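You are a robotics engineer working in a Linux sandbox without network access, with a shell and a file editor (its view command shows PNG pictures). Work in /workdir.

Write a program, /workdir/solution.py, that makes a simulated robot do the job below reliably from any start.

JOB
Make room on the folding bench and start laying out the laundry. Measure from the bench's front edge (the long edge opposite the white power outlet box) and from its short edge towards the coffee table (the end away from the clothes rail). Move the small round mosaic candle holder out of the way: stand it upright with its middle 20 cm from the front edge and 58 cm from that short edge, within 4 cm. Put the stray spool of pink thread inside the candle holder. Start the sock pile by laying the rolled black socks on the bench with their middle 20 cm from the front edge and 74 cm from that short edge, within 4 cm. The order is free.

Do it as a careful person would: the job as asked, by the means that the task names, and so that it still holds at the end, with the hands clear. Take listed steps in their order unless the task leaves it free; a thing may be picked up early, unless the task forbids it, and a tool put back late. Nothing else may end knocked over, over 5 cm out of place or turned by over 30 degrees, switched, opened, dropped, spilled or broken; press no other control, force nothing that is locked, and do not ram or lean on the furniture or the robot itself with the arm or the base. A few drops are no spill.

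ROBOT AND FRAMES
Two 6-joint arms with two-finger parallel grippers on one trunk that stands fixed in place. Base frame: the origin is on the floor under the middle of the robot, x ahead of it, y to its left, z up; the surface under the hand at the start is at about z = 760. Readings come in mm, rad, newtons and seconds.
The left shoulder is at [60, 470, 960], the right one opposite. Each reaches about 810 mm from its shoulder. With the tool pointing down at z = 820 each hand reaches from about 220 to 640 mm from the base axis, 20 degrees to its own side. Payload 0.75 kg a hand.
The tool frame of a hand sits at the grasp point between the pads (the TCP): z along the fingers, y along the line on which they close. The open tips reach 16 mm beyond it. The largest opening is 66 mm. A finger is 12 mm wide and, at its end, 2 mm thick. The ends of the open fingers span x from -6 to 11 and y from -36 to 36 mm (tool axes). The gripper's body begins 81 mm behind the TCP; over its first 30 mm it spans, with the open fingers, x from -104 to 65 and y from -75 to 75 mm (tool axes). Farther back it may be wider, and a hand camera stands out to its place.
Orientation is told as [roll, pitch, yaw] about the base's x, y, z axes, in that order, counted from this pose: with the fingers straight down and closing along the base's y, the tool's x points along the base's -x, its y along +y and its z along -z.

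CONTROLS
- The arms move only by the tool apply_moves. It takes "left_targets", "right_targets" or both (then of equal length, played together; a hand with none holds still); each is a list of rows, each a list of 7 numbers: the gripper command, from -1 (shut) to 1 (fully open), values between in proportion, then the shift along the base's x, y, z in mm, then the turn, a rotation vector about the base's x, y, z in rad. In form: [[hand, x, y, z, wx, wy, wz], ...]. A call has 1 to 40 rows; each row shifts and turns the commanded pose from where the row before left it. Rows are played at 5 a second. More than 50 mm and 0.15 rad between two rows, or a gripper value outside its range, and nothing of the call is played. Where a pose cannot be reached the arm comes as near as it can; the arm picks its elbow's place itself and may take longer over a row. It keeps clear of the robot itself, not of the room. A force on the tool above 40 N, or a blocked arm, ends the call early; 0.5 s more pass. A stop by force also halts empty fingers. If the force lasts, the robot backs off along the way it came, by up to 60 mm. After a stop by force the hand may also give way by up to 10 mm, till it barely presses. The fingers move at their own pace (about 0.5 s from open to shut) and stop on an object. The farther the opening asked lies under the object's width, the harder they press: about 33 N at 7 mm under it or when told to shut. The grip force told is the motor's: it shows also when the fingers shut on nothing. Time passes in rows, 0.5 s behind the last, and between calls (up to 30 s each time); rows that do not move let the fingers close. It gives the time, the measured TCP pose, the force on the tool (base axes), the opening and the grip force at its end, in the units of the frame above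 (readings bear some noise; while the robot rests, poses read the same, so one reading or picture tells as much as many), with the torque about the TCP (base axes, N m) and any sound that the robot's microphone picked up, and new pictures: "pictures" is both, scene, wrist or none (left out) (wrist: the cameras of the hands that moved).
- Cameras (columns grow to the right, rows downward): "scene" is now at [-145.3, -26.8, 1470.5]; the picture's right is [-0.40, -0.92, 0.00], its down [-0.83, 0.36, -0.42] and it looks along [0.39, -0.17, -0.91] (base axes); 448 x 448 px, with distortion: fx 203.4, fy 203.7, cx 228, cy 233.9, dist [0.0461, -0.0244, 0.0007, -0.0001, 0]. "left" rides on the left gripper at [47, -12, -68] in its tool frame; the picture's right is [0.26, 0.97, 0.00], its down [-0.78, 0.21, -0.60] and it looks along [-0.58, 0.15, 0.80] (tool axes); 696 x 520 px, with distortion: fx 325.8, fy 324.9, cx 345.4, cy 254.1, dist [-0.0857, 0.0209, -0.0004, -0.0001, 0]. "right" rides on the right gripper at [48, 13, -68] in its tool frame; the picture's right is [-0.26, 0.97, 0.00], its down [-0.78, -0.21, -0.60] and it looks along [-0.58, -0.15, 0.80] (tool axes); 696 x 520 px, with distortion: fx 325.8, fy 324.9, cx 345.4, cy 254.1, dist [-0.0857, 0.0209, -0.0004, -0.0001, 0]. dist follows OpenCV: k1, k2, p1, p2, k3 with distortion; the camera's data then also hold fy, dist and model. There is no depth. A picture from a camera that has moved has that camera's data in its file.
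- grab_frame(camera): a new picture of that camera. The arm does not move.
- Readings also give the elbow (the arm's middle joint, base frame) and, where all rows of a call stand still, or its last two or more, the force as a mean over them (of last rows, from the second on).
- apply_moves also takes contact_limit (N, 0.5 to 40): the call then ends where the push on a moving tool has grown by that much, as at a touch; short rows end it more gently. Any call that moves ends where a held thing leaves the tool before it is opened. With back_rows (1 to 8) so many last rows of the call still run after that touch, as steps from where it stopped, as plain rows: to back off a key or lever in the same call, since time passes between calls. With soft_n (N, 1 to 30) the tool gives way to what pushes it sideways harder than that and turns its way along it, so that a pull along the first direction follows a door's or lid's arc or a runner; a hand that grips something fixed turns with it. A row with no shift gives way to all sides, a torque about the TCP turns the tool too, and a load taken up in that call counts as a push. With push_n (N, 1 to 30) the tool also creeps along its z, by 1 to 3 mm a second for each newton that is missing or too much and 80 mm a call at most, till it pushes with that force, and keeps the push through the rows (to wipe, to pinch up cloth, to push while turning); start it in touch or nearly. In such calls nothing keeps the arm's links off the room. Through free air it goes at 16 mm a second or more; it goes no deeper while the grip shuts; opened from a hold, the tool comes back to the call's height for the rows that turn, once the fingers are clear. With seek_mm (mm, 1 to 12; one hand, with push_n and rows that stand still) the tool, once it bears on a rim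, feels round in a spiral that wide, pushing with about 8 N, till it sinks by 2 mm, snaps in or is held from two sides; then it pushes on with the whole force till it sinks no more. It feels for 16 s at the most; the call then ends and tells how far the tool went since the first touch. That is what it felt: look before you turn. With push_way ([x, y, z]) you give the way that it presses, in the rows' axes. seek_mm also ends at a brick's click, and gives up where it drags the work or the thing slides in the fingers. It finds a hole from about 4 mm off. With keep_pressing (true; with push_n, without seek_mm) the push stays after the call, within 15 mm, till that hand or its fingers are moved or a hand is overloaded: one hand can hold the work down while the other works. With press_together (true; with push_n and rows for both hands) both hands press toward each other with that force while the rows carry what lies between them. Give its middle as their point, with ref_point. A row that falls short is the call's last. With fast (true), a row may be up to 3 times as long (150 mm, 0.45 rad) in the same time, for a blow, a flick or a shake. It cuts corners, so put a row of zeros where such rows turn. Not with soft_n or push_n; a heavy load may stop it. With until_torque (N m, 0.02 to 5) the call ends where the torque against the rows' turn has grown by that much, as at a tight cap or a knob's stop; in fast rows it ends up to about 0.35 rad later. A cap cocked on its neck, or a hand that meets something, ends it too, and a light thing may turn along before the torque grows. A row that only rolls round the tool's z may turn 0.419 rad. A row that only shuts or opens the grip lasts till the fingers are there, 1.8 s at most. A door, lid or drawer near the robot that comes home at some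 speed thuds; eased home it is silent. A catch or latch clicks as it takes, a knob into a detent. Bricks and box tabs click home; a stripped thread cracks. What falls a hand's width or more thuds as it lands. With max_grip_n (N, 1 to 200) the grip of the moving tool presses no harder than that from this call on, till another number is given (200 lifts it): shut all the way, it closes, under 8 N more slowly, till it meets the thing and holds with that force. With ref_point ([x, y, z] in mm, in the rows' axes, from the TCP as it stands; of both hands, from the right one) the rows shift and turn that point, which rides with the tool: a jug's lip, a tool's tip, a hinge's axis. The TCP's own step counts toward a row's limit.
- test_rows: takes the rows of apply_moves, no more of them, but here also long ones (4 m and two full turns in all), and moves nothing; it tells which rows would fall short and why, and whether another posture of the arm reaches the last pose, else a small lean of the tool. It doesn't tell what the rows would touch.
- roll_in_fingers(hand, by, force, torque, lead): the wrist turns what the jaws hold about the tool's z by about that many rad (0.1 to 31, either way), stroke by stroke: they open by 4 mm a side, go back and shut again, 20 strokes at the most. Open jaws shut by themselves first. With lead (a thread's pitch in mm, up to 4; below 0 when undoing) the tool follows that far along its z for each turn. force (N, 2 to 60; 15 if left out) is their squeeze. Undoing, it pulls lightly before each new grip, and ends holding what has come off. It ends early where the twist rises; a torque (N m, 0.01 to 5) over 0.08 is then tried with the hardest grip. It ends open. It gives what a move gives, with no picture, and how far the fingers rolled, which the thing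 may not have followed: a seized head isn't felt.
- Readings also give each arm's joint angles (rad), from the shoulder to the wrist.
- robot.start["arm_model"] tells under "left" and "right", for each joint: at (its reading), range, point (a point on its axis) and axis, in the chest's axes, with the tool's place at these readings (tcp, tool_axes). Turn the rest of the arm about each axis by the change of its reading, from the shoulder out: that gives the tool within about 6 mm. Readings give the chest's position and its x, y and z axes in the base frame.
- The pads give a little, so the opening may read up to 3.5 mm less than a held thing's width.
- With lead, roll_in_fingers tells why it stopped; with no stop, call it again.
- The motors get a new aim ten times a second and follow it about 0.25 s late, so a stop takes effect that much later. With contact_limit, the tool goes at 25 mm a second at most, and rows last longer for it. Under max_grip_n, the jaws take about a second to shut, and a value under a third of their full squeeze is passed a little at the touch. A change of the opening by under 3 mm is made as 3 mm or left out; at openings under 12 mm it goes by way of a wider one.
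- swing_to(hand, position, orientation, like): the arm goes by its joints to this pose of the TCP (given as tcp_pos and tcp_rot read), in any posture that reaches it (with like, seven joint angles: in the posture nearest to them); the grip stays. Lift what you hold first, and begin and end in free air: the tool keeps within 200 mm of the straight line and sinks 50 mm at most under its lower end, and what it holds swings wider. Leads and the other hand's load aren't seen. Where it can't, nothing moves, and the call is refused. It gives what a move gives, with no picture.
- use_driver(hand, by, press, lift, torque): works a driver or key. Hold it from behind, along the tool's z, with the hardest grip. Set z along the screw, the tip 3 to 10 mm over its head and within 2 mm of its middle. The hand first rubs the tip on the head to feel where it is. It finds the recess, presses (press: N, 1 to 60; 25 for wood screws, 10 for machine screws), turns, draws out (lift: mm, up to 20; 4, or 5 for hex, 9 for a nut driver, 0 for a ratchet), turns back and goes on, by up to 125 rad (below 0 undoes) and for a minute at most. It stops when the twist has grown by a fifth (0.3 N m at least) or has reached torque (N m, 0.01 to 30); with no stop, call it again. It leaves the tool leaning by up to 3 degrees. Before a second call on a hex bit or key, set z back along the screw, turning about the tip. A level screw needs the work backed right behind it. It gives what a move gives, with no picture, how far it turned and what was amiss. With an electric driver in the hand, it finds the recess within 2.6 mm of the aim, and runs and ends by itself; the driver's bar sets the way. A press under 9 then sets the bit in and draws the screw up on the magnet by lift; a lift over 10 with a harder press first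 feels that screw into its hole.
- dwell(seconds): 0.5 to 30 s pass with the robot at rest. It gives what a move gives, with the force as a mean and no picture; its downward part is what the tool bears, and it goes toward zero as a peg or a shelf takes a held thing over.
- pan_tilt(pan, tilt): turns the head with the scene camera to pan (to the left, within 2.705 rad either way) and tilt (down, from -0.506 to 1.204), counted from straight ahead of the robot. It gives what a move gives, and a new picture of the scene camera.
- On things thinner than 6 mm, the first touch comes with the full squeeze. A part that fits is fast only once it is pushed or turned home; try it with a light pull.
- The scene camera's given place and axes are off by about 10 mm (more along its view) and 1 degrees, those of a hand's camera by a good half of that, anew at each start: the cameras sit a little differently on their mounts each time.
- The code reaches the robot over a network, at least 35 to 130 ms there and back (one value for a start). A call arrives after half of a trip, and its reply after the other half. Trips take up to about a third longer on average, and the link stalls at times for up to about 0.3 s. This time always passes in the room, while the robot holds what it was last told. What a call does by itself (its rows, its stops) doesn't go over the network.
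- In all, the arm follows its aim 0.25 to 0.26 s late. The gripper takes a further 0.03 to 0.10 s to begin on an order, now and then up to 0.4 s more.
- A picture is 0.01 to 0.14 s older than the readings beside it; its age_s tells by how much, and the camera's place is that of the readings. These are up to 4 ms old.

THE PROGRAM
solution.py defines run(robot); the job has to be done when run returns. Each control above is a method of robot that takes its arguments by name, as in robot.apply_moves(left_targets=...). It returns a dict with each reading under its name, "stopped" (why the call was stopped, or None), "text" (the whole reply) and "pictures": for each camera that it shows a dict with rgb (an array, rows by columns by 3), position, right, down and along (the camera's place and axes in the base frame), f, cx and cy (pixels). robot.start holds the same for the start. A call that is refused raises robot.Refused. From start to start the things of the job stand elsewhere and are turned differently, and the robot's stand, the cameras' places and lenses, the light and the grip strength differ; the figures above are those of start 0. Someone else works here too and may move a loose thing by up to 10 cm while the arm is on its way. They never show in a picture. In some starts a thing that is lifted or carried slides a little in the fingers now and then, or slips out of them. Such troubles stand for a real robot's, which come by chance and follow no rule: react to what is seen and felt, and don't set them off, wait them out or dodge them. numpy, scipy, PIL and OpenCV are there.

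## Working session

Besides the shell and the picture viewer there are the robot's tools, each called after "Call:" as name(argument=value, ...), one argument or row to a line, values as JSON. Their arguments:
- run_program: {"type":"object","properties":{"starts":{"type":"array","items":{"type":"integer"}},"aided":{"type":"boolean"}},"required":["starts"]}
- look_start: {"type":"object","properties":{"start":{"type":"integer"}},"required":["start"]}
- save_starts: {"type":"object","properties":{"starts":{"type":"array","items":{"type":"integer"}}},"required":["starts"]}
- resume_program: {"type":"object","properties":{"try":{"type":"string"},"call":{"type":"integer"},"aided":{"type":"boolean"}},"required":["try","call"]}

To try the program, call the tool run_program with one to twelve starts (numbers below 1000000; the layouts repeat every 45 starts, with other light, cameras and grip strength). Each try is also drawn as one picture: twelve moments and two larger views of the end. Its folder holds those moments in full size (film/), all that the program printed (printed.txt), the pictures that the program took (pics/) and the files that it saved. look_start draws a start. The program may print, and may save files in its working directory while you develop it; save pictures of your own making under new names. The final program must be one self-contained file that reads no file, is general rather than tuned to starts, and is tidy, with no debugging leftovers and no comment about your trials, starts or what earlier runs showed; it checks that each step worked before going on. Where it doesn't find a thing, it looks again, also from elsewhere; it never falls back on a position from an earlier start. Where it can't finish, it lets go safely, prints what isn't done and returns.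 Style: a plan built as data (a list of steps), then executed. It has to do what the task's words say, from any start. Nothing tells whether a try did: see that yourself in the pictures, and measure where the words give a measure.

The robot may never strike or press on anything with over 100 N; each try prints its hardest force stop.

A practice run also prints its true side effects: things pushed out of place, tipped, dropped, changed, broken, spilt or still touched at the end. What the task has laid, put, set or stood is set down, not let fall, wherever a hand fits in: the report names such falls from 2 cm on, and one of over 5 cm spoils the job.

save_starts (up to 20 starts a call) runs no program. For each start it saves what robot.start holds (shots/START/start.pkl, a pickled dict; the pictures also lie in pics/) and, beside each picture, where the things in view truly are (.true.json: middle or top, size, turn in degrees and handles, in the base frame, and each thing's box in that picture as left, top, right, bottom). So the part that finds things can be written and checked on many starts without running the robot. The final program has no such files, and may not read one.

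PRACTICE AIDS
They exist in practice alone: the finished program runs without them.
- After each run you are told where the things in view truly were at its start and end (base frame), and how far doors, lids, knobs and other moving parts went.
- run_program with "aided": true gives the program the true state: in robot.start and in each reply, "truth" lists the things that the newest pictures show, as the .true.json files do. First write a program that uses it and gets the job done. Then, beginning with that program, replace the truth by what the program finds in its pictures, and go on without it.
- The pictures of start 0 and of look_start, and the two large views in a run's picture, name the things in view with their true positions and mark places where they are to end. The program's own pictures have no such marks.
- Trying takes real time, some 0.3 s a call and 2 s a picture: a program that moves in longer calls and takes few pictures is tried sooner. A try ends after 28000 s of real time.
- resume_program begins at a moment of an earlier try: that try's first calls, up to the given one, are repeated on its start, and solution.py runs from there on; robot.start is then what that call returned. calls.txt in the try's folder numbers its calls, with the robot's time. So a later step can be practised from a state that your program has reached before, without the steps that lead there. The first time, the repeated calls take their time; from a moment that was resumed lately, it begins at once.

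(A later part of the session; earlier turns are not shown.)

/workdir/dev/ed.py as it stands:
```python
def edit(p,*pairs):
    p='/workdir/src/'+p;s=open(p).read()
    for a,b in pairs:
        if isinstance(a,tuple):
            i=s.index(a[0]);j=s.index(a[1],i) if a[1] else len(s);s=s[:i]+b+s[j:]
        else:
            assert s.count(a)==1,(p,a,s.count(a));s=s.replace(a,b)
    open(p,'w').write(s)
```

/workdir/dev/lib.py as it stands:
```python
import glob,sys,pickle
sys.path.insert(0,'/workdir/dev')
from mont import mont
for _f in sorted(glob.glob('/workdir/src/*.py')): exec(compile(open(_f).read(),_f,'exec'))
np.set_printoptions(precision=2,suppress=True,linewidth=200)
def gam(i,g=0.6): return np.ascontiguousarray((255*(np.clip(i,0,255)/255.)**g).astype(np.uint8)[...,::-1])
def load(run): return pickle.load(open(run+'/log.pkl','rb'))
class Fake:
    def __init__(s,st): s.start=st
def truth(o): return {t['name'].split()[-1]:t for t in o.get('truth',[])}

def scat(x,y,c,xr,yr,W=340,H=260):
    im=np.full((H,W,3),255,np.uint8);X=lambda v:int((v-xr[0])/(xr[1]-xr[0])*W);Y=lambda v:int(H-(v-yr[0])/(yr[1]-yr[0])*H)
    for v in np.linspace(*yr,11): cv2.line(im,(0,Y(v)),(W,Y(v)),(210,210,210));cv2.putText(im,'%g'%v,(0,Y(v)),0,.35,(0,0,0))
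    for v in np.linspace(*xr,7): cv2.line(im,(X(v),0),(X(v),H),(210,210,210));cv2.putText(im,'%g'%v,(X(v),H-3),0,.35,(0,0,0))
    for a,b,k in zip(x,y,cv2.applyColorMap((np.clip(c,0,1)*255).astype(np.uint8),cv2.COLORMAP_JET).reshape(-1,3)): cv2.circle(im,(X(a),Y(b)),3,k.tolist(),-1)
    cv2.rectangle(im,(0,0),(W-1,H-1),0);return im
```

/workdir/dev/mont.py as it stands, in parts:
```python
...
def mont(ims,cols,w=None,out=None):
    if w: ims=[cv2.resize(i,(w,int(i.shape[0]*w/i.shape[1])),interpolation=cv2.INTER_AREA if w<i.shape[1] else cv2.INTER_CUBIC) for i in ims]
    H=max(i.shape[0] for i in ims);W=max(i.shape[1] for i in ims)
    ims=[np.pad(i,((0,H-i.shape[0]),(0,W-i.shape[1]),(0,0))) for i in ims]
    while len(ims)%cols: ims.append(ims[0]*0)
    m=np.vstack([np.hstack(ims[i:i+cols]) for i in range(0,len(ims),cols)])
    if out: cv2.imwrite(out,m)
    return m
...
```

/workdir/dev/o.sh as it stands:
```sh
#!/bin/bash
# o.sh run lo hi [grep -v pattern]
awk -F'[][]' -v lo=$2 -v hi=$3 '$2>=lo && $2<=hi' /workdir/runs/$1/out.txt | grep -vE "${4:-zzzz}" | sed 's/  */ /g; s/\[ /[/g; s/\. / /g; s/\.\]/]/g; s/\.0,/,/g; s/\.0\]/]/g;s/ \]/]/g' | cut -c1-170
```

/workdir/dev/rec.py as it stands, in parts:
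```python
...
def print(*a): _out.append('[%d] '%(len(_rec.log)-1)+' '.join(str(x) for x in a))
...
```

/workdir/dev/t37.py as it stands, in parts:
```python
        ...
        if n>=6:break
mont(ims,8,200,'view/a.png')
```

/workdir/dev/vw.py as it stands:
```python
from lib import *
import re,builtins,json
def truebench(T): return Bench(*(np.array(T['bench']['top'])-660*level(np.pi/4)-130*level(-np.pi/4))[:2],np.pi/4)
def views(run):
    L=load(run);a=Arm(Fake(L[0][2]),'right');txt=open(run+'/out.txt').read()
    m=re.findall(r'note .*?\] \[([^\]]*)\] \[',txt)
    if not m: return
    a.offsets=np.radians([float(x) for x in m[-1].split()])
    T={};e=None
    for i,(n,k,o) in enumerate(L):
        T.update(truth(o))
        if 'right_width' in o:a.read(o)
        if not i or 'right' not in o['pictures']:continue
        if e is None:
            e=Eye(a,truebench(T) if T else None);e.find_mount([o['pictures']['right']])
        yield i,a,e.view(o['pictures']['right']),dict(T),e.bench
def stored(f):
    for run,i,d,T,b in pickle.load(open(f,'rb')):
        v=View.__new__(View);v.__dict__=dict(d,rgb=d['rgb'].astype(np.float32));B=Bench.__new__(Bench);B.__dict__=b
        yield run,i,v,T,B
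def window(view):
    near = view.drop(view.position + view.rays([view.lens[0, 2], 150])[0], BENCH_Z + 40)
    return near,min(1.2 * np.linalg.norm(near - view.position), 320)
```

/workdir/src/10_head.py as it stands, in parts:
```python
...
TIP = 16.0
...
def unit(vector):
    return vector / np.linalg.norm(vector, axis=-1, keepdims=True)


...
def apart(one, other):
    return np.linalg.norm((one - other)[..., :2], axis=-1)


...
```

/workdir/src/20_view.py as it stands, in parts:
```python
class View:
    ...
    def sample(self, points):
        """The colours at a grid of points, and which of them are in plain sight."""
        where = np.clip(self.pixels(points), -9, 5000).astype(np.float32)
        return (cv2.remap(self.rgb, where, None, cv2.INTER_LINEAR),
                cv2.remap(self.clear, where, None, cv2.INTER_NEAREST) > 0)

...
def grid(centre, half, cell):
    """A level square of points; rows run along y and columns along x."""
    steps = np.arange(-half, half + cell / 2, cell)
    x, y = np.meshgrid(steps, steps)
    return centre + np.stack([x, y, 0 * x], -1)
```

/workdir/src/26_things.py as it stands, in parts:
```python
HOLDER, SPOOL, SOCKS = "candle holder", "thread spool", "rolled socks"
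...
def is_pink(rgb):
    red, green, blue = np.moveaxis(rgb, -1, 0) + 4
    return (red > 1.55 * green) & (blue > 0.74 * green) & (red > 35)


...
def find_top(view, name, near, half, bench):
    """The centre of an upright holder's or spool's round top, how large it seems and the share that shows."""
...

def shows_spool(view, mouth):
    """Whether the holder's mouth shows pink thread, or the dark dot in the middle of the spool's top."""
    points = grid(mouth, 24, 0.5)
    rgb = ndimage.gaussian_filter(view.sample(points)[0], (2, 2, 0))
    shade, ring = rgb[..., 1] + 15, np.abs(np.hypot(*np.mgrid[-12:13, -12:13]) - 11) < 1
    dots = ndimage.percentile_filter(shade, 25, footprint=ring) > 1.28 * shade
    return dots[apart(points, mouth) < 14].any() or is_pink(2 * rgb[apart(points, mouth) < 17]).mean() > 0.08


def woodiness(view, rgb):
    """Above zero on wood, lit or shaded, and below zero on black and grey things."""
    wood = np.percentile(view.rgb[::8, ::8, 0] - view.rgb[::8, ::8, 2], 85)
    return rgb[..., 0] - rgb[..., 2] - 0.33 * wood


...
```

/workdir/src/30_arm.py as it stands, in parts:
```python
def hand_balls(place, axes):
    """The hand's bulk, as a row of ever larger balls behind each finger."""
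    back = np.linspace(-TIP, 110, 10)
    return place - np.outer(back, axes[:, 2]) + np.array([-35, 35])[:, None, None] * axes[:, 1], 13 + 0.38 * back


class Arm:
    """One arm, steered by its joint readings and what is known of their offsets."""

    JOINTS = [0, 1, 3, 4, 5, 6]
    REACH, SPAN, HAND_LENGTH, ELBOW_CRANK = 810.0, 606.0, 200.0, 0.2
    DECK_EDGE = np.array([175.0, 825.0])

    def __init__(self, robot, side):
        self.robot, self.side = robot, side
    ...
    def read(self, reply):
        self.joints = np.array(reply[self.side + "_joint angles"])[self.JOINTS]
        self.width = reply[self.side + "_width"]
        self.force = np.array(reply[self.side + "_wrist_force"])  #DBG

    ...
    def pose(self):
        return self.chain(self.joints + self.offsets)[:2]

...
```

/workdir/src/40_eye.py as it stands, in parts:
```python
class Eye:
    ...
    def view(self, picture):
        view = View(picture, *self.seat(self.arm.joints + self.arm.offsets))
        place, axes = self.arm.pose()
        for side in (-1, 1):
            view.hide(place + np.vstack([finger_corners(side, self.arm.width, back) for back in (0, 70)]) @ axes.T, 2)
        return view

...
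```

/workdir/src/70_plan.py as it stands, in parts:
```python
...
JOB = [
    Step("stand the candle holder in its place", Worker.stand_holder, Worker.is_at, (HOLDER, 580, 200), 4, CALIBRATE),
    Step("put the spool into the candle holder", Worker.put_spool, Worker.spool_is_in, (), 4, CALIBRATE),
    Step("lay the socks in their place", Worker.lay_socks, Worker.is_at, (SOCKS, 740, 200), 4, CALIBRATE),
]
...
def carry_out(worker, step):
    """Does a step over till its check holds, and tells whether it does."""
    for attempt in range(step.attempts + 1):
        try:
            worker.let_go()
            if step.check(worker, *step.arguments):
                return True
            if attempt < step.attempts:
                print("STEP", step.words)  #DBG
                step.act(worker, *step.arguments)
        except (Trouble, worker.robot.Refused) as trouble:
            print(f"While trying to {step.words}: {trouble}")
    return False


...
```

Call:
run_program(
  starts=[1,5,9,4,6,7,8,10,11,13],
  aided=true,
)

```text
start 1: the program ran to its end; ended at 160 s after 128 calls; force stops 0; side effects: none; picture: runs/017_start1/film.png
truly, at the start (base frame, mm): mosaic candle holder middle [426.0, 16.0, 794.0], turned 120.0 degrees; front of the bench top [354.0, -141.0, 760.0], turned -135.0 degrees; thread spool middle [524.0, -146.0, 781.0], turned -103.0 degrees; rolled socks middle [340.0, -95.0, 781.0]; washcloth middle [478.0, -391.0, 766.0], its own corners [[487.0, -224.0, 763.0], [313.0, -462.0, 763.0], [346.0, -429.0, 769.0], [580.0, -257.0, 763.0]], 59% lying open
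truly, at the end (base frame, mm): mosaic candle holder middle [352.0, -246.0, 794.0], turned 149.0 degrees; front of the bench top [354.0, -141.0, 760.0], turned -135.0 degrees; thread spool middle [358.0, -244.0, 786.0], turned -152.0 degrees; rolled socks middle [340.0, -95.0, 781.0]; washcloth middle [478.0, -391.0, 766.0], its own corners [[487.0, -224.0, 763.0], [313.0, -462.0, 763.0], [346.0, -429.0, 769.0], [580.0, -257.0, 763.0]], 59% lying open

start 5: the program ran to its end; ended at 149 s after 126 calls; force stops 0; side effects: none; picture: runs/017_start5/film.png
truly, at the start (base frame, mm): mosaic candle holder middle [419.0, -172.0, 794.0], turned 106.0 degrees; front of the bench top [318.0, -177.0, 760.0], turned -135.0 degrees; thread spool middle [522.0, -205.0, 781.0], turned -133.0 degrees; rolled socks middle [304.0, -130.0, 781.0]; washcloth middle [443.0, -426.0, 766.0], its own corners [[452.0, -259.0, 763.0], [277.0, -497.0, 763.0], [311.0, -464.0, 769.0], [544.0, -292.0, 763.0]], 59% lying open
truly, at the end (base frame, mm): mosaic candle holder middle [311.0, -287.0, 794.0], turned 118.0 degrees; front of the bench top [318.0, -177.0, 760.0], turned -135.0 degrees; thread spool middle [319.0, -279.0, 790.0], turned -141.0 degrees; rolled socks middle [304.0, -130.0, 781.0]; washcloth middle [443.0, -426.0, 766.0], its own corners [[452.0, -259.0, 763.0], [277.0, -497.0, 763.0], [311.0, -464.0, 769.0], [544.0, -292.0, 763.0]], 59% lying open

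start 9: the program ran to its end; ended at 258 s after 192 calls; force stops 0; side effects: none; picture: runs/017_start9/film.png
truly, at the start (base frame, mm): mosaic candle holder middle [366.0, -117.0, 794.0], turned 162.0 degrees; front of the bench top [283.0, -212.0, 760.0], turned -135.0 degrees; thread spool middle [611.0, -99.0, 781.0], turned -101.0 degrees; rolled socks middle [269.0, -166.0, 781.0]; washcloth middle [407.0, -461.0, 766.0], its own corners [[416.0, -295.0, 763.0], [242.0, -533.0, 763.0], [276.0, -499.0, 769.0], [509.0, -328.0, 763.0]], 59% lying open
truly, at the end (base frame, mm): mosaic candle holder middle [279.0, -314.0, 794.0], turned 134.0 degrees; front of the bench top [283.0, -212.0, 760.0], turned -135.0 degrees; thread spool middle [279.0, -313.0, 786.0], turned -141.0 degrees; rolled socks middle [269.0, -166.0, 781.0]; washcloth middle [407.0, -461.0, 766.0], its own corners [[416.0, -295.0, 763.0], [242.0, -533.0, 763.0], [276.0, -499.0, 769.0], [509.0, -328.0, 763.0]], 59% lying open

start 4: the program ran to its end; ended at 155 s after 120 calls; force stops 0; side effects: none; picture: runs/017_start4/film.png
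truly, at the start (base frame, mm): mosaic candle holder middle [436.0, 2.0, 794.0], turned 16.0 degrees; front of the bench top [247.0, -247.0, 760.0], turned -135.0 degrees; thread spool middle [536.0, -158.0, 781.0], turned 84.0 degrees; rolled socks middle [234.0, -201.0, 781.0]; washcloth middle [372.0, -497.0, 766.0], its own corners [[381.0, -330.0, 763.0], [207.0, -568.0, 763.0], [240.0, -535.0, 769.0], [474.0, -363.0, 763.0]], 59% lying open
truly, at the end (base frame, mm): mosaic candle holder middle [248.0, -348.0, 794.0], turned -90.0 degrees; front of the bench top [247.0, -247.0, 760.0], turned -135.0 degrees; thread spool middle [252.0, -349.0, 786.0], turned 90.0 degrees; rolled socks middle [234.0, -201.0, 781.0]; washcloth middle [372.0, -497.0, 766.0], its own corners [[381.0, -330.0, 763.0], [207.0, -568.0, 763.0], [240.0, -535.0, 769.0], [474.0, -363.0, 763.0]], 59% lying open

start 6: the program ran to its end; ended at 256 s after 194 calls; force stops 0; side effects: none; picture: runs/017_start6/film.png
truly, at the start (base frame, mm): mosaic candle holder middle [433.0, -123.0, 794.0], turned 70.0 degrees; front of the bench top [318.0, -177.0, 760.0], turned -135.0 degrees; thread spool middle [552.0, -165.0, 781.0], turned -106.0 degrees; rolled socks middle [304.0, -130.0, 781.0]; washcloth middle [443.0, -426.0, 766.0], its own corners [[452.0, -259.0, 763.0], [277.0, -497.0, 763.0], [311.0, -464.0, 769.0], [544.0, -292.0, 763.0]], 59% lying open
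truly, at the end (base frame, mm): mosaic candle holder middle [310.0, -285.0, 794.0], turned 83.0 degrees; front of the bench top [318.0, -177.0, 760.0], turned -135.0 degrees; thread spool middle [312.0, -283.0, 786.0], turned -121.0 degrees; rolled socks middle [304.0, -130.0, 781.0]; washcloth middle [443.0, -426.0, 766.0], its own corners [[452.0, -259.0, 763.0], [277.0, -497.0, 763.0], [311.0, -464.0, 769.0], [544.0, -292.0, 763.0]], 59% lying open

start 7: the program ran to its end; ended at 122 s after 98 calls; force stops 0; side effects: none; picture: runs/017_start7/film.png
truly, at the start (base frame, mm): mosaic candle holder middle [515.0, -86.0, 794.0], turned 8.0 degrees; front of the bench top [389.0, -177.0, 760.0], turned -135.0 degrees; thread spool middle [636.0, -149.0, 781.0], turned 20.0 degrees; rolled socks middle [375.0, -130.0, 781.0]; washcloth middle [513.0, -426.0, 766.0], its own corners [[523.0, -259.0, 763.0], [348.0, -497.0, 763.0], [382.0, -464.0, 769.0], [615.0, -292.0, 763.0]], 59% lying open
truly, at the end (base frame, mm): mosaic candle holder middle [390.0, -282.0, 794.0], turned -56.0 degrees; front of the bench top [389.0, -177.0, 760.0], turned -135.0 degrees; thread spool middle [391.0, -282.0, 780.0], turned -145.0 degrees; rolled socks middle [375.0, -130.0, 781.0]; washcloth middle [513.0, -426.0, 766.0], its own corners [[523.0, -259.0, 763.0], [348.0, -497.0, 763.0], [382.0, -464.0, 769.0], [615.0, -292.0, 763.0]], 59% lying open

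start 8: the program ran to its end; ended at 266 s after 194 calls; force stops 0; side effects: none; picture: runs/017_start8/film.png
truly, at the start (base frame, mm): mosaic candle holder middle [542.0, -11.0, 794.0], turned 99.0 degrees; front of the bench top [318.0, -177.0, 760.0], turned -135.0 degrees; thread spool middle [508.0, -192.0, 781.0], turned 136.0 degrees; rolled socks middle [304.0, -130.0, 781.0]; washcloth middle [443.0, -426.0, 766.0], its own corners [[452.0, -259.0, 763.0], [277.0, -497.0, 763.0], [311.0, -464.0, 769.0], [544.0, -292.0, 763.0]], 59% lying open
truly, at the end (base frame, mm): mosaic candle holder middle [319.0, -271.0, 794.0], turned 170.0 degrees; front of the bench top [318.0, -177.0, 760.0], turned -135.0 degrees; thread spool middle [314.0, -270.0, 786.0], turned -113.0 degrees; rolled socks middle [304.0, -130.0, 781.0]; washcloth middle [443.0, -426.0, 766.0], its own corners [[452.0, -259.0, 763.0], [277.0, -497.0, 763.0], [311.0, -464.0, 769.0], [544.0, -292.0, 763.0]], 59% lying open

start 10: the program ran to its end; ended at 121 s after 98 calls; force stops 0; side effects: none; picture: runs/017_start10/film.png
truly, at the start (base frame, mm): mosaic candle holder middle [426.0, -2.0, 794.0], turned -145.0 degrees; front of the bench top [283.0, -212.0, 760.0], turned -135.0 degrees; thread spool middle [547.0, -150.0, 781.0], turned 33.0 degrees; rolled socks middle [269.0, -166.0, 781.0]; washcloth middle [407.0, -461.0, 766.0], its own corners [[417.0, -295.0, 763.0], [242.0, -533.0, 763.0], [276.0, -499.0, 769.0], [509.0, -327.0, 763.0]], 59% lying open
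truly, at the end (base frame, mm): mosaic candle holder middle [281.0, -316.0, 794.0], turned -173.0 degrees; front of the bench top [283.0, -212.0, 760.0], turned -135.0 degrees; thread spool middle [281.0, -315.0, 786.0], turned 29.0 degrees; rolled socks middle [269.0, -166.0, 781.0]; washcloth middle [407.0, -461.0, 766.0], its own corners [[417.0, -295.0, 763.0], [242.0, -533.0, 763.0], [276.0, -499.0, 769.0], [509.0, -327.0, 763.0]], 59% lying open

start 11: the program ran to its end; ended at 169 s after 129 calls; force stops 0; side effects: none; picture: runs/017_start11/film.png
truly, at the start (base frame, mm): mosaic candle holder middle [449.0, 26.0, 794.0], turned 137.0 degrees; front of the bench top [283.0, -212.0, 760.0], turned -135.0 degrees; thread spool middle [470.0, -221.0, 781.0], turned 156.0 degrees; rolled socks middle [269.0, -166.0, 781.0]; washcloth middle [407.0, -461.0, 766.0], its own corners [[416.0, -295.0, 763.0], [242.0, -533.0, 763.0], [276.0, -499.0, 769.0], [509.0, -328.0, 763.0]], 59% lying open
truly, at the end (base frame, mm): mosaic candle holder middle [272.0, -320.0, 794.0], turned 64.0 degrees; front of the bench top [283.0, -212.0, 760.0], turned -135.0 degrees; thread spool middle [272.0, -322.0, 786.0], turned -138.0 degrees; rolled socks middle [269.0, -166.0, 781.0]; washcloth middle [407.0, -461.0, 766.0], its own corners [[416.0, -295.0, 763.0], [242.0, -533.0, 763.0], [276.0, -499.0, 769.0], [509.0, -328.0, 763.0]], 59% lying open

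start 13: the program ran to its end; ended at 148 s after 110 calls; force stops 0; side effects: none; picture: runs/017_start13/film.png
truly, at the start (base frame, mm): mosaic candle holder middle [409.0, -127.0, 794.0], turned -128.0 degrees; front of the bench top [354.0, -212.0, 760.0], turned -135.0 degrees; thread spool middle [589.0, -176.0, 781.0], turned 179.0 degrees; rolled socks middle [340.0, -166.0, 781.0]; washcloth middle [478.0, -461.0, 766.0], its own corners [[487.0, -295.0, 763.0], [313.0, -533.0, 763.0], [346.0, -499.0, 769.0], [580.0, -328.0, 763.0]], 59% lying open
truly, at the end (base frame, mm): mosaic candle holder middle [357.0, -322.0, 794.0], turned -152.0 degrees; front of the bench top [354.0, -212.0, 760.0], turned -135.0 degrees; thread spool middle [480.0, -130.0, 781.0], turned -2.0 degrees; rolled socks middle [340.0, -166.0, 781.0]; washcloth middle [478.0, -461.0, 766.0], its own corners [[487.0, -295.0, 763.0], [313.0, -533.0, 763.0], [346.0, -499.0, 769.0], [580.0, -328.0, 763.0]], 59% lying open
```

```bash
cd /workdir; grep -HE "While|done|released" runs/017_*/out.txt | grep -v "practice" | sed 's/While trying to//; s/put the spool into the candle holder/SPOOL/; s/\.0//g; s/tcp \[[^]]*\]//; s/.out.txt//' | cut -c10-130; bash dev/o.sh 017_start13 54 110 "move|note|edge|easiest"
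```

```text
start1:[47]  SPOOL: the thread spool is no longer where it was
start1:[123] SNAP released w 17.6  ([352, -246, 794], 0) ([358, -244, 786], 0) ([340, -95, 781], None)
start1:[128] All done.
start10:[15]  stand the candle holder in its place: the candle holder is no longer where it was
start10:[93] SNAP released w 18.5  ([281, -316, 794], 0) ([281, -315, 786], 0) ([269, -166, 781], None)
start10:[98] All done.
start11:[15]  stand the candle holder in its place: the candle holder is no longer where it was
start11:[124] SNAP released w 18.5  ([272, -320, 794], 0) ([272, -322, 786], 0) ([269, -166, 781], None)
start11:[129] All done.
start13:[44]  SPOOL: the thread spool is no longer where it was
start13:[75]  SPOOL: the thread spool is not in the fingers
start13:[110] Not done: SPOOL
start4:[115] SNAP released w 18.5  ([248, -348, 794], 0) ([252, -349, 786], 0) ([234, -201, 781], None)
start4:[120] All done.
start5:[121] SNAP released w 17.6  ([311, -287, 794], 0) ([319, -279, 790], 31) ([304, -130, 781], None)
start5:[126] All done.
start6:[119] SNAP released w 18.5  ([310, -285, 794], 0) ([312, -283, 786], 180) ([304, -130, 781], None)
start6:[190]  SPOOL: the thread spool cannot be found
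start6:[194] Not done: SPOOL
start7:[15]  stand the candle holder in its place: the candle holder is no longer where it was
start7:[93] SNAP released w 17.6  ([390, -282, 794], 0) ([391, -282, 780], 93) ([375, -130, 781], None)
start7:[98] All done.
start8:[119] SNAP released w 17.7  ([319, -271, 794], 0) ([314, -270, 786], 180) ([304, -130, 781], None)
start8:[190]  SPOOL: the thread spool cannot be found
start8:[194] Not done: SPOOL
start9:[117] SNAP released w 18.5  ([279, -314, 794], 0) ([279, -313, 786], 180) ([269, -166, 781], None)
start9:[188]  SPOOL: the thread spool cannot be found
start9:[192] Not done: SPOOL
[55] SNAP at grip w 48.0 tcp [521 -168 807] ([357, -322, 794], 0) ([532, -171, 781], 0) ([340, -166, 781], None)
[56] in hand [1.03 -1.18 5.96]
[60] While trying to put the spool into the candle holder: practice drop
[61] SNAP mishap w 0.0 tcp [471 -213 817] ([357, -322, 794], 0) ([504, -234, 774], 90) ([340, -166, 781], None)
[64] seen ('candle holder', ([348., -321., 828]), ([-9., 1])) ('rolled socks', ([325., -173., 783]), ([-15., -7]))
[64] STEP put the spool into the candle holder
[66] hull [494 -231.73 780.04 -0.48] [0.23 0.53 1.62] -0.14 [-0.43 0.11 0.99 -0.05]
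[66] seen ('thread spool', ([496., -232., 774]), ([-8., 2]), ([0.89, -0.46, 0]))
[70] SNAP at grip w 65.8 tcp [491 -223 785] ([357, -322, 794], 0) ([504, -234, 774], 90) ([351, -169, 777], None)
[71] route [482.97 -180.34 774.1] 28.0
[73] SNAP lifted w 15.4 tcp [493 -231 811] ([357, -322, 794], 0) ([508, -236, 800], 91) ([340, -166, 781], None)
[75] While trying to put the spool into the candle holder: the thread spool is not in the fingers
[76] SNAP mishap w 14.7 tcp [469 -126 812] ([357, -322, 794], 0) ([475, -125, 798], 47) ([340, -166, 781], None)
[79] seen ('candle holder', ([348., -320., 828]), ([-9., 2])) ('rolled socks', ([325., -173., 783]), ([-15., -7]))
[79] STEP put the spool into the candle holder
[81] hull [382.88 -40.14 776.55 2.26] [0.19 0.53 0.96] -0.07 [0.23 -0.42 0.41 0.03]
[81] seen ('thread spool', ([383., -39., 774]), ([-10., 0]), ([-0.64, 0.77, 0]))
[85] SNAP at grip w 65.6 tcp [389 -45 778] ([357, -322, 794], 0) ([393, -39, 774], 90) ([340, -166, 781], None)
[86] route [426.25 -83.75 774.1] 28.0
[88] SNAP lifted w 23.3 tcp [384 -41 813] ([357, -322, 794], 0) ([386, -35, 810], 90) ([340, -166, 781], None)
[91] SNAP carried w 23.3 tcp [473 -134 810] ([357, -322, 794], 0) ([478, -133, 802], 47) ([340, -166, 781], None)
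[101] SNAP down w 23.1 tcp [467 -125 789] ([357, -322, 794], 0) ([480, -130, 782], 0) ([340, -166, 781], None)
[103] SNAP open w 44.2 tcp [467 -125 789] ([357, -322, 794], 0) ([480, -130, 781], 0) ([340, -166, 781], None)
[105] SNAP backed w 44.2 tcp [453 -114 799] ([357, -322, 794], 0) ([480, -130, 781], 0) ([340, -166, 781], None)
[108] seen ('candle holder', ([348., -321., 828]), ([-9., 1])) ('rolled socks', ([325., -174., 783]), ([-15., -8]))
[110] seen ('candle holder', ([348., -321., 828]), ([-9., 1])) ('rolled socks', ([325., -172., 783]), ([-15., -6]))
[110] Not done: put the spool into the candle holder
```

```bash
cd /workdir && cat > dev/t42.py <<'E'
from vw import *
import builtins
out=[]
for run in sorted(glob.glob('runs/01[0-9]_*')+glob.glob('runs/009_*')):
    for i,a,v,T,B in views(run):
        h,s=T.get('holder'),T.get('spool')
        if not h or not s or h['tilt']>3 or a.width<60 or abs(a.pose()[0][2]-910)>12: continue
        c=np.array(h['centre']);c[2]=828
        if apart(a.pose()[0],c)>70: continue
        t=find_top(v,HOLDER,c,30,B)
        if t is None: print('MISS',run,i,s);continue
        inside=apart(np.array(s['centre']),c)<25
        d=dict(v.__dict__,rgb=v.rgb.astype(np.uint8))
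        out.append((run[5:],i,d,dict(mouth=t[0],inside=inside,tilt=s['tilt'],sc=s['centre'],hc=h['centre']),B.__dict__))
pickle.dump(out,open('/tmp/v2.pkl','wb'));print(len(out))
E
python3 dev/t42.py; cat > dev/t43.py <<'E'
from vw import *
A,Bm=[],[];seen=set()
for run,i,v,T,B in stored('/tmp/v2.pkl'):
    k=(run.split('_')[1],T['inside'],T['tilt']//20 if T['inside'] else 0)
    if k in seen: continue
    seen.add(k)
    im=gam(v.sample(grid(T['mouth'],26,.35))[0],.5);cv2.putText(im,run[9:]+':'+str(T['tilt'] if T['inside'] else ''),(2,12),0,.45,(0,255,0))
    (A if T['inside'] else Bm).append(im)
print(len(A),len(Bm));mont(A+Bm,11,140,'view/a.png')
E
python3 dev/t43.py
```

```text
MISS runs/009_start12 248 {'name': 'thread spool', 'centre': [384.0, -98.0, 786.0], 'size': [28.0, 28.0, 43.0], 'yaw': 59.0, 'tilt': 0, 'foot_top_z': [765.0, 808.0]}
MISS runs/010_start17 17 {'name': 'thread spool', 'centre': [561.0, -114.0, 781.0], 'size': [28.0, 28.0, 43.0], 'yaw': -8.0, 'tilt': 0, 'foot_top_z': [760.0, 803.0]}Traceback (most recent call last):
  File "/workdir/dev/t42.py", line 5, in <module>
    for i,a,v,T,B in views(run):
                     ~~~~~^^^^^
  File "/workdir/dev/vw.py", line 5, in views
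    L=load(run);a=Arm(Fake(L[0][2]),'right');txt=open(run+'/out.txt').read()
  File "/workdir/dev/lib.py", line 7, in load
    def load(run): return pickle.load(open(run+'/log.pkl','rb'))
                                      ~~~~^^^^^^^^^^^^^^^^^^^^^
FileNotFoundError: [Errno 2] No such file or directory: 'runs/011_start17/log.pkl'
Traceback (most recent call last):
  File "/workdir/dev/t43.py", line 3, in <module>
    for run,i,v,T,B in stored('/tmp/v2.pkl'):
                       ~~~~~~^^^^^^^^^^^^^^^
  File "/workdir/dev/vw.py", line 18, in stored
    for run,i,d,T,b in pickle.load(open(f,'rb')):
                                   ~~~~^^^^^^^^
FileNotFoundError: [Errno 2] No such file or directory: '/tmp/v2.pkl'
```

View /workdir/view/a.png

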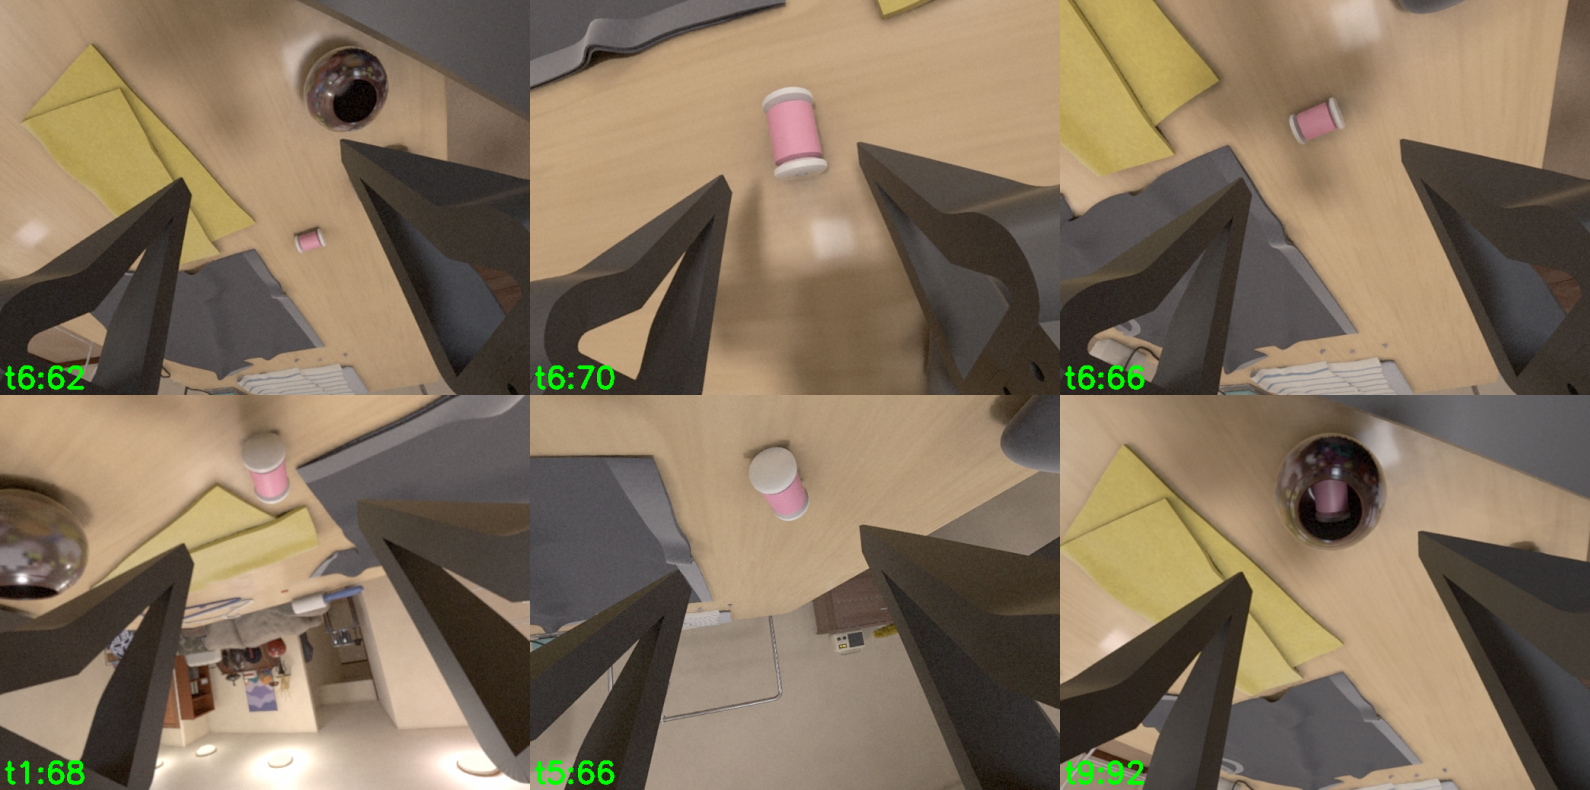

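```bash
cd /workdir && sed -i "s|^def views(run):|import os\ndef views(run):\n    if not os.path.exists(run+'/log.pkl'): return|" dev/vw.py && python3 dev/t42.py | cut -c1-150 && python3 dev/t43.py
```

```text
MISS runs/009_start12 248 {'name': 'thread spool', 'centre': [384.0, -98.0, 786.0], 'size': [28.0, 28.0, 43.0], 'yaw': 59.0, 'tilt': 0, 'foot_top_z': 
MISS runs/010_start17 17 {'name': 'thread spool', 'centre': [561.0, -114.0, 781.0], 'size': [28.0, 28.0, 43.0], 'yaw': -8.0, 'tilt': 0, 'foot_top_z': 
MISS runs/017_start8 62 {'name': 'thread spool', 'centre': [414.0, -234.0, 774.0], 'size': [28.0, 28.0, 43.0], 'yaw': -174.0, 'tilt': 90, 'foot_top_z'
544
37 30
```

View /workdir/view/a.png

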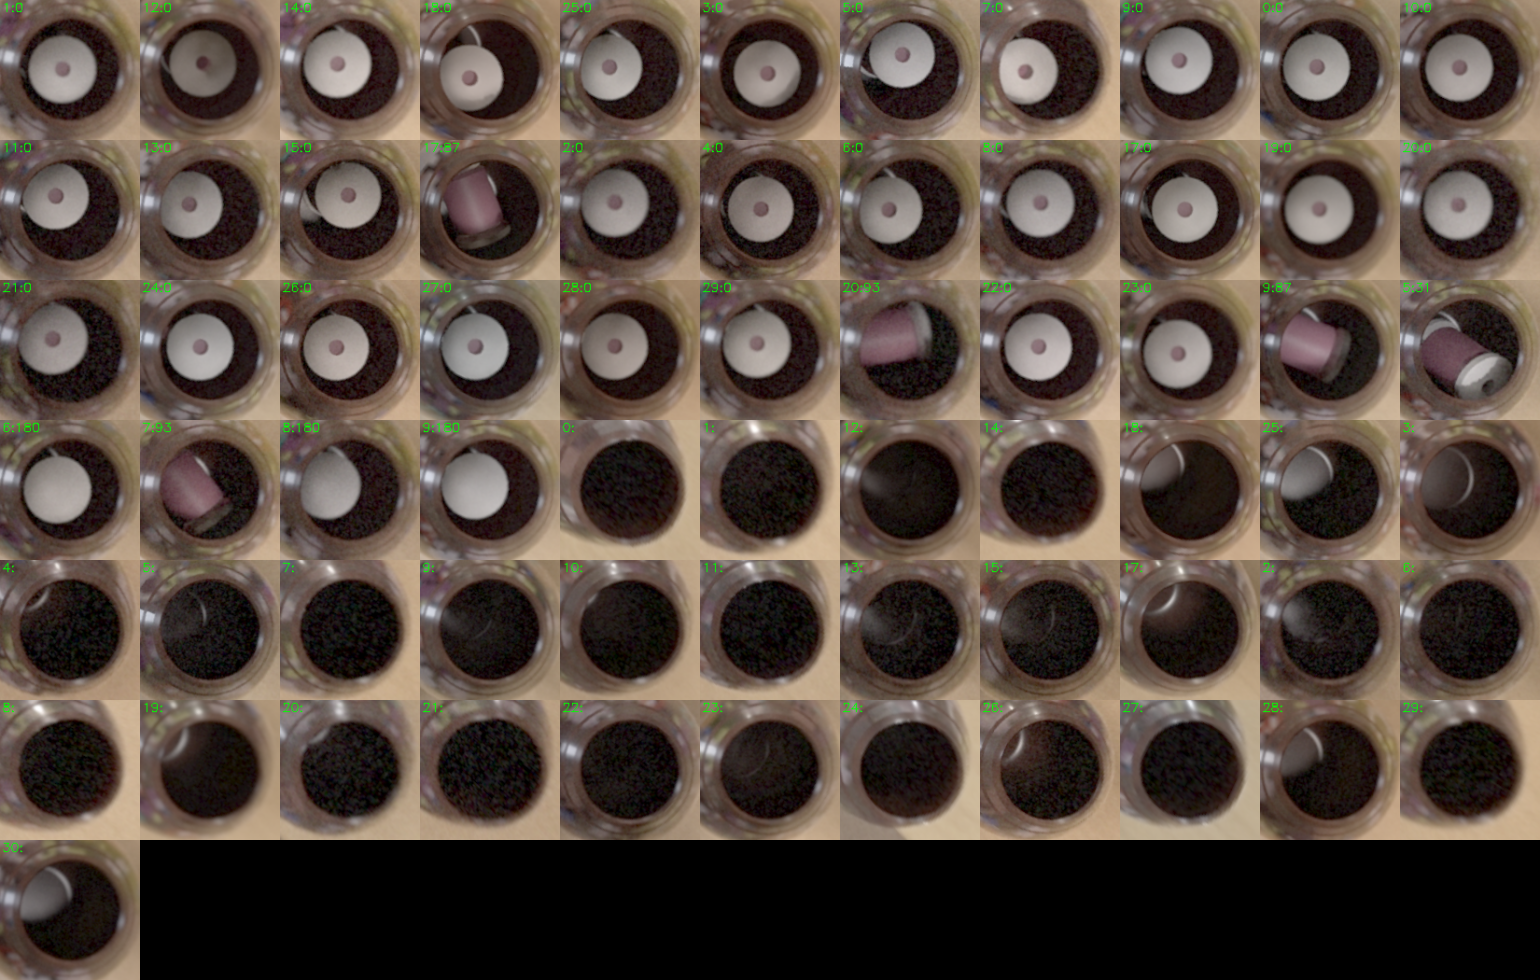

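```bash
cd /workdir && cat > dev/t44.py <<'E'
from vw import *
R=[];ims=[]
for run,i,v,T,B in stored('/tmp/v2.pkl'):
    p=grid(T['mouth'],24,.5);rgb=ndimage.gaussian_filter(v.sample(p)[0],(2,2,0))[apart(p,T['mouth'])<17]
    ref=np.percentile(v.rgb[::8,::8,1],85)
    r=rgb[:,1]/ref
    R.append((T['inside'],T['tilt'] if T['inside'] else -1,*np.percentile(r,[50,60,70,80]),is_pink(2*rgb).mean(),shows_spool(v,T['mouth'])))
    im=gam(v.sample(grid(T['mouth'],26,.35))[0],.5);cv2.putText(im,run[:3]+run[9:]+':%.2f'%R[-1][4],(2,12),0,.45,(0,255,0));ims.append(im)
R=np.array(R,float)
for n,m in (('empty',R[:,0]==0),('up',(R[:,1]==0)|(R[:,1]==180)),('lying',(R[:,1]>0)&(R[:,1]<180))):
    print(n,m.sum());print(np.percentile(R[m,2:],[0,2,50,98,100],axis=0))
e=np.where(R[:,0]==0)[0];u=np.where((R[:,1]==0)|(R[:,1]==180))[0]
mont([ims[k] for k in e[np.argsort(-R[e,4])][:44:2]]+[ims[k] for k in u[np.argsort(R[u,4])][:22:2]],11,140,'view/a.png')
E
python3 dev/t44.py
```

```text
empty 283
[[0.01 0.01 0.01 0.01 0.   0.  ]
 [0.01 0.01 0.01 0.02 0.   0.  ]
 [0.01 0.02 0.03 0.09 0.   0.  ]
 [0.03 0.03 0.12 0.3  0.01 0.  ]
 [0.03 0.1  0.22 0.39 0.05 0.  ]]
up 249
[[0.04 0.18 0.22 0.26 0.   0.  ]
 [0.06 0.2  0.24 0.3  0.   0.  ]
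 [0.27 0.41 0.52 0.64 0.   1.  ]
 [0.39 0.54 0.76 0.86 0.01 1.  ]
 [0.43 0.62 0.8  0.9  0.02 1.  ]]
lying 12
[[0.05 0.1  0.14 0.19 0.28 1.  ]
 [0.05 0.1  0.14 0.19 0.28 1.  ]
 [0.07 0.14 0.19 0.28 0.36 1.  ]
 [0.13 0.18 0.25 0.33 0.41 1.  ]
 [0.13 0.18 0.26 0.33 0.41 1.  ]]
```

View /workdir/view/a.png

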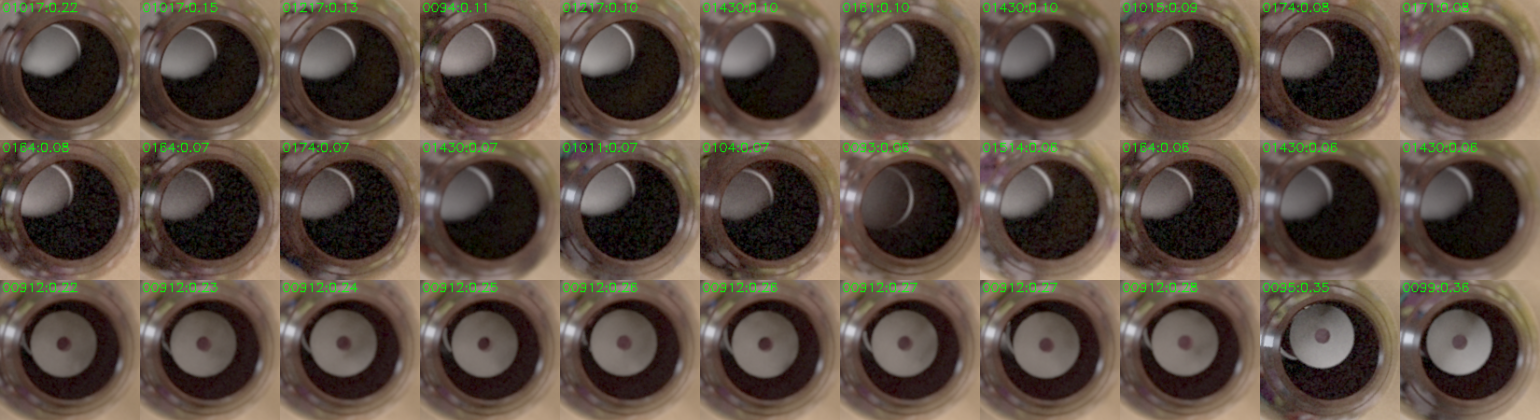

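```bash
cd /workdir && cat > /tmp/e.py <<'E'
import sys; sys.path.insert(0,'/workdir/dev')
from ed import edit
edit('26_things.py',
 (('def shows_spool(','def woodiness'),'''def shows_spool(view, mouth):
    """Whether the holder's mouth shows the hole in the spool's top, its broad plain foot or its pink thread."""
    points = grid(mouth, 24, 0.5)
    rgb = ndimage.gaussian_filter(view.sample(points)[0], (2, 2, 0))
    shade, ring = rgb[..., 1] + 15, np.abs(np.hypot(*np.mgrid[-12:13, -12:13]) - 11) < 1
    holes = ndimage.percentile_filter(shade, 25, footprint=ring) > 1.28 * shade
    inside = rgb[apart(points, mouth) < 17]
    pale = inside[:, 1] > 0.25 * np.percentile(view.rgb[::8, ::8, 1], 85)
    return holes[apart(points, mouth) < 14].any() or pale.mean() > 0.4 or is_pink(2 * inside).mean() > 0.12


'''))
edit('30_arm.py',
 (('def hand_balls(','class Arm'),'''def hand_balls(place, axes):
    """The hand's bulk, as a row of ever larger balls behind each finger and one for each camera bracket."""
    balls = [(0, side, -back, 13 + 0.38 * back) for side in (-35, 35) for back in np.linspace(-TIP, 110, 10)]
    balls = np.array(balls + [(40, 0, -95, 28), (-75, 0, -115, 30)])
    return place + balls[:, :3] @ axes.T, balls[:, 3]


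'''))
edit('70_plan.py',('(HOLDER, 580, 200), 4','(HOLDER, 580, 200), 5'),('(), 4, CAL','(), 5, CAL'),('(SOCKS, 740, 200), 4','(SOCKS, 740, 200), 5'))
E
python3 /tmp/e.py; cat > dev/t45.py <<'E'
from lib import *
import re
D={}
for f in sorted(sum([glob.glob(f'runs/{r}_*/out.txt') for r in sys.argv[1:]],[])):
    L=open(f).read().split('\n')
    for k,l in enumerate(L):
        if 'SNAP at grip' in l or 'GRASP' in l:
            m=re.search(r'move \[(.*?)\] \[(.*?)\].* w (\S+)',L[k-1])
            if not m: continue
            w=float(m[3]);n='holder' if w<30 else 'spool' if w<52 else 'socks'
            D.setdefault(n,[]).append(np.r_[np.array(m[2].split(),float),np.array(m[1].split(),float)])
for n,a in D.items():
    a=np.array(a);r=unit(a[:,3:5]-[60,-470]);e=np.c_[(a[:,:2]*r).sum(1),a[:,1]*r[:,0]-a[:,0]*r[:,1],a[:,2]]
    print(n,len(a),'radial, side, z');print(np.percentile(e,[0,5,25,50,75,95,100],axis=0).T)
E
python3 dev/t45.py 010 012 014 015 016 017; python3 dev/st.py 012; python3 dev/st.py 017; cat dev/st.py
```

```text
holder 55 radial, side, z
[[-0.86 -0.42  0.27  0.78  1.16  1.85  2.63]
 [-1.58 -0.99 -0.26  0.4   0.7   1.56  2.44]
 [-1.7  -0.4   0.1   0.7   1.45  2.53  5.2 ]]
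spool 67 radial, side, z
[[-3.68 -1.14 -0.19  0.36  1.    2.    3.09]
 [-2.04 -1.23 -0.38  0.34  0.74  1.45  2.36]
 [-5.7  -2.27 -0.7   0.1   0.7   1.74  2.4 ]]
socks 49 radial, side, z
[[-1.   -0.36  0.43  0.92  1.4   2.85  4.83]
 [-2.02 -1.68 -0.66 -0.1   0.64  1.6   2.81]
 [-2.9  -1.34 -0.6   0.3   2.7  21.6  22.6 ]]
start17 over [  3.6   0.1 868. ] 1 in [  1.9   1.2 817. ] 1 end 0 | hand [ 4.   -0.66 10.41] | holder [(3.5, 6, 796), (9.2, 3, 795)] socks 784
start19 over [ -2.6  -1.8 869. ] 0 in [  1.4   0.2 817. ] 0 end 0 | hand [ 4.82  0.47 12.08] | holder [(3.3, 5, 796), (10.2, 0, 794)] socks 782
start20 over [ -1.2  -1.6 866. ] 0 in [  2.4  -1.8 813. ] 0 end 0 | hand [ 5.31  0.94 12.54] | holder [(3.2, 6, 796), (10.3, 0, 794)] socks 781
start21 over [ -0.9  -3.  869. ] 0 in [  0.8  -0.6 814. ] 0 end 0 | hand [ 4.7   1.39 10.84] | holder [(2.8, 6, 796), (9.7, 0, 794)] socks 781
runs/012_start22
runs/012_start23
start24 over [ -1.2  -1.6 869. ] 0 in [  2.2  -0.4 816. ] 0 end 0 | hand [0.85 1.06 5.96] | holder [(3.5, 5, 796), (10.6, 1, 794)] socks 785
start26 over [ -0.5  -0.8 870. ] 0 in [  0.8  -0.5 816. ] 0 end 0 | hand [ 3.36 -0.13 10.61] | holder [(2.9, 6, 796), (10.1, 0, 794)] socks 783
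start27 over [  0.2  -1.4 869. ] 0 in [  3.   -0.9 815. ] 0 end 0 | hand [ 1.62 -0.53  9.73] | holder [(3.3, 4, 795), (10.4, 0, 794)] socks 782
start28 over [  0.   0. 869.] 1 in [  0.9  -0.5 816. ] 0 end 0 | hand [ 3.43 -0.39 10.96] | holder [(3.2, 5, 796), (10.1, 0, 794)] socks 784
start29 over [ -1.2  -1.6 868. ] 0 in [  0.8  -0.6 815. ] 0 end 0 | hand [ 4.32 -0.69 10.28] | holder [(3.1, 7, 796), (10.1, 0, 794)] socks 782
runs/012_start30
start1 over [ -1.4  -0.2 867. ] 0 in [  0.   0. 815.] 0 end 0 | hand [ 3.99 -1.96 12.07] | holder [(3.0, 6, 796), (10.0, 2, 795)] socks 781
start10 over [ -0.6  -0.8 869. ] 0 in [  0.   0. 815.] 0 end 0 | hand [ 3.45  0.18 10.42] | holder [(3.4, 6, 796), (9.1, 0, 794)] socks 781
start11 over [ -1.2  -1.6 869. ] 0 in [  0.2  -1.4 816. ] 1 end 0 | hand [ 3.47 -0.22  9.62] | holder [(3.6, 5, 796), (10.6, 0, 794)] socks 781
runs/017_start13
start4 over [ -3.4   2.2 870. ] 0 in [  2.5  -1.6 816. ] 0 end 0 | hand [ 6.19  0.15 10.25] | holder [(3.0, 6, 796), (9.8, 0, 794)] socks 781
start5 over [ -0.4  -2.2 867. ] 0 in [ -0.8   0.6 813. ] 0 end 31 | hand [ 4.29  1.04 10.86] | holder [(3.6, 6, 796), (9.2, 2, 795)] socks 781
start6 over [ -1.6   1.2 867. ] 180 in [  3.4   1.2 814. ] 180 end 180 | hand [3.97 0.29 9.18] | holder [(3.0, 6, 796), (10.0, 1, 794)] socks 781
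start7 over [  1.9   1.2 870. ] 0 in [  5.    0.6 818. ] 1 end 93 | hand [ 5.4  -1.77 11.18] | holder [(3.4, 4, 795), (10.4, 0, 794)] socks 781
start8 over [  1.  -2. 869.] 180 in [  2.   1. 815.] 179 end 180 | hand [ 3.83  0.37 10.86] | holder [(3.7, 7, 796), (9.3, 0, 794)] socks 781
start9 over [ -0.8   0.6 870. ] 180 in [  1.4   0.2 815. ] 180 end 180 | hand [ 3.79 -0.92 10.97] | holder [(3.5, 5, 796), (10.4, 0, 794)] socks 781
import re,glob,sys,numpy as np
np.set_printoptions(precision=1,suppress=True)
for r in sorted(glob.glob(f'runs/{sys.argv[1]}_*')):
    t=open(r+'/out.txt').read();S={}
    for m in re.finditer(r'SNAP ([a-z ]+) w ([\d.]+) tcp \[([^\]]*)\] (.*)',t):
        S.setdefault(m[1],[]).append((float(m[2]),np.array(m[3].split(),float),[(np.array(a),b) for a,b in eval('['+m[4].replace(') (','),(')+']')]))
    if 'in' not in S: print(r);continue
    o=[]
    for k in ('over','in'):
        w,p,(h,s,_)=S[k][-1];d=s[0]-h[0];u=(h[0]-[60,-470,0])[:2];u=u/np.linalg.norm(u);o+=[k,np.array([d[:2]@u,d[:2]@[-u[1],u[0]],s[0][2]]),s[1]]
    print(r[9:],*o,'end',S['released'][-1][2][1][1],'| hand',re.findall(r'in hand (.*)',t)[-1],'| holder',[(S[k][0][0],S[k][0][2][0][1],int(S[k][0][2][0][0][2])) for k in('down','open')],'socks',int(S['down'][-1][2][2][0][2]))
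```

```bash
cd /workdir && grep -B1 "SNAP at grip" runs/01[0-7]_*/out.txt | grep move | sed 's/  */ /g; s/\[ /[/g' | awk -F'[][]' '{split($6,a," "); if (a[3]>3.5||a[3]<-3.5) print}' | cut -c6-190
```

```text
010_start17/out.txt-[94] move [222. -203. 784.] [-0. 0.5 22.6] [0. 0. -0.] q [1.03 0.23 2.23 -0.03 0.64 -1.42] F [0.9 2.9 6.9] w 65.9
010_start17/out.txt-[103] move [222. -203. 784.] [2. -0.6 21.6] [-0. -0.01 -0. ] q [1.03 0.23 2.23 -0.04 0.64 -1.42] F [2.7 3.4 7.2] w 65.9
010_start17/out.txt-[112] move [222. -203. 784.] [-0.1 -1.1 20.4] [-0. 0.01 -0. ] q [1.03 0.23 2.23 -0.03 0.64 -1.43] F [-0.5 1. 6. ] w 65.9
010_start17/out.txt-[121] move [222. -203. 784.] [0.7 -0.1 21.6] [-0. 0. 0.01] q [1.03 0.23 2.23 -0.03 0.64 -1.44] F [3. 3.6 5.9] w 65.9
010_start17/out.txt-[134] move [222. -204. 784.] [2.2 0.5 18.6] [0. -0. 0.01] q [1.03 0.24 2.23 -0.03 0.63 -1.44] F [1.8 3.7 6.5] w 65.9
010_start17/out.txt-[143] move [222. -203. 784.] [1.3 0.5 21.6] [0. -0. 0.] q [1.03 0.23 2.23 -0.03 0.64 -1.43] F [1.6 3.2 7. ] w 65.9
010_start17/out.txt-[152] move [222. -204. 784.] [0.8 1.4 20.7] [0. 0. 0.] q [1.03 0.23 2.23 -0.02 0.64 -1.43] F [2.1 3.6 6.1] w 65.9
010_start17/out.txt-[161] move [222. -204. 784.] [0.9 1. 21.3] [0. 0. 0.] q [1.03 0.23 2.23 -0.03 0.64 -1.43] F [1.1 4.4 6.6] w 65.9
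012_start20/out.txt-[36] move [417. -42. 827.] [1.1 1.2 4.6] [0.01 -0. 0. ] q [1.06 0.72 1.37 -0.72 0.96 -0.1 ] F [-8.5 -13.3 4.4] w 16.6
012_start24/out.txt-[48] move [521. -168. 812.] [-2.5 -2.9 -5.7] [-0.01 0.02 -0.01] q [0.59 0.8 1.18 -0.03 1.06 0.03] F [-11.1 -8.7 3.6] w 48.0
012_start29/out.txt-[22] move [623. 2. 832.] [0.4 1. 5.2] [-0. -0.01 0. ] q [0.68 1.09 0.78 0.03 0.41 1.54] F [-25.3 -19.9 5.2] w 12.1
017_start13/out.txt-[54] move [524. -168. 812.] [-3. -0.5 -5.4] [-0.01 0.02 0.01] q [0.58 0.81 1.16 -0.02 1.06 -0.01] F [-7.8 -4.8 3. ] w 48.0
017_start13/out.txt-[69] move [488. -228. 778.] [2.6 4.7 6.4] [0.01 -0.01 0. ] q [0.79 0.68 1.73 -1.14 0.78 -1.03] F [-10.4 -5.4 12.8] w 65.8
017_start5/out.txt-[67] move [449. -236. 780.] [4.8 1.4 4.4] [0.01 -0.01 0. ] q [0.43 0.97 1.04 0.23 1.68 0.4 ] F [26.6 11.9 -8.2] w 65.9
```

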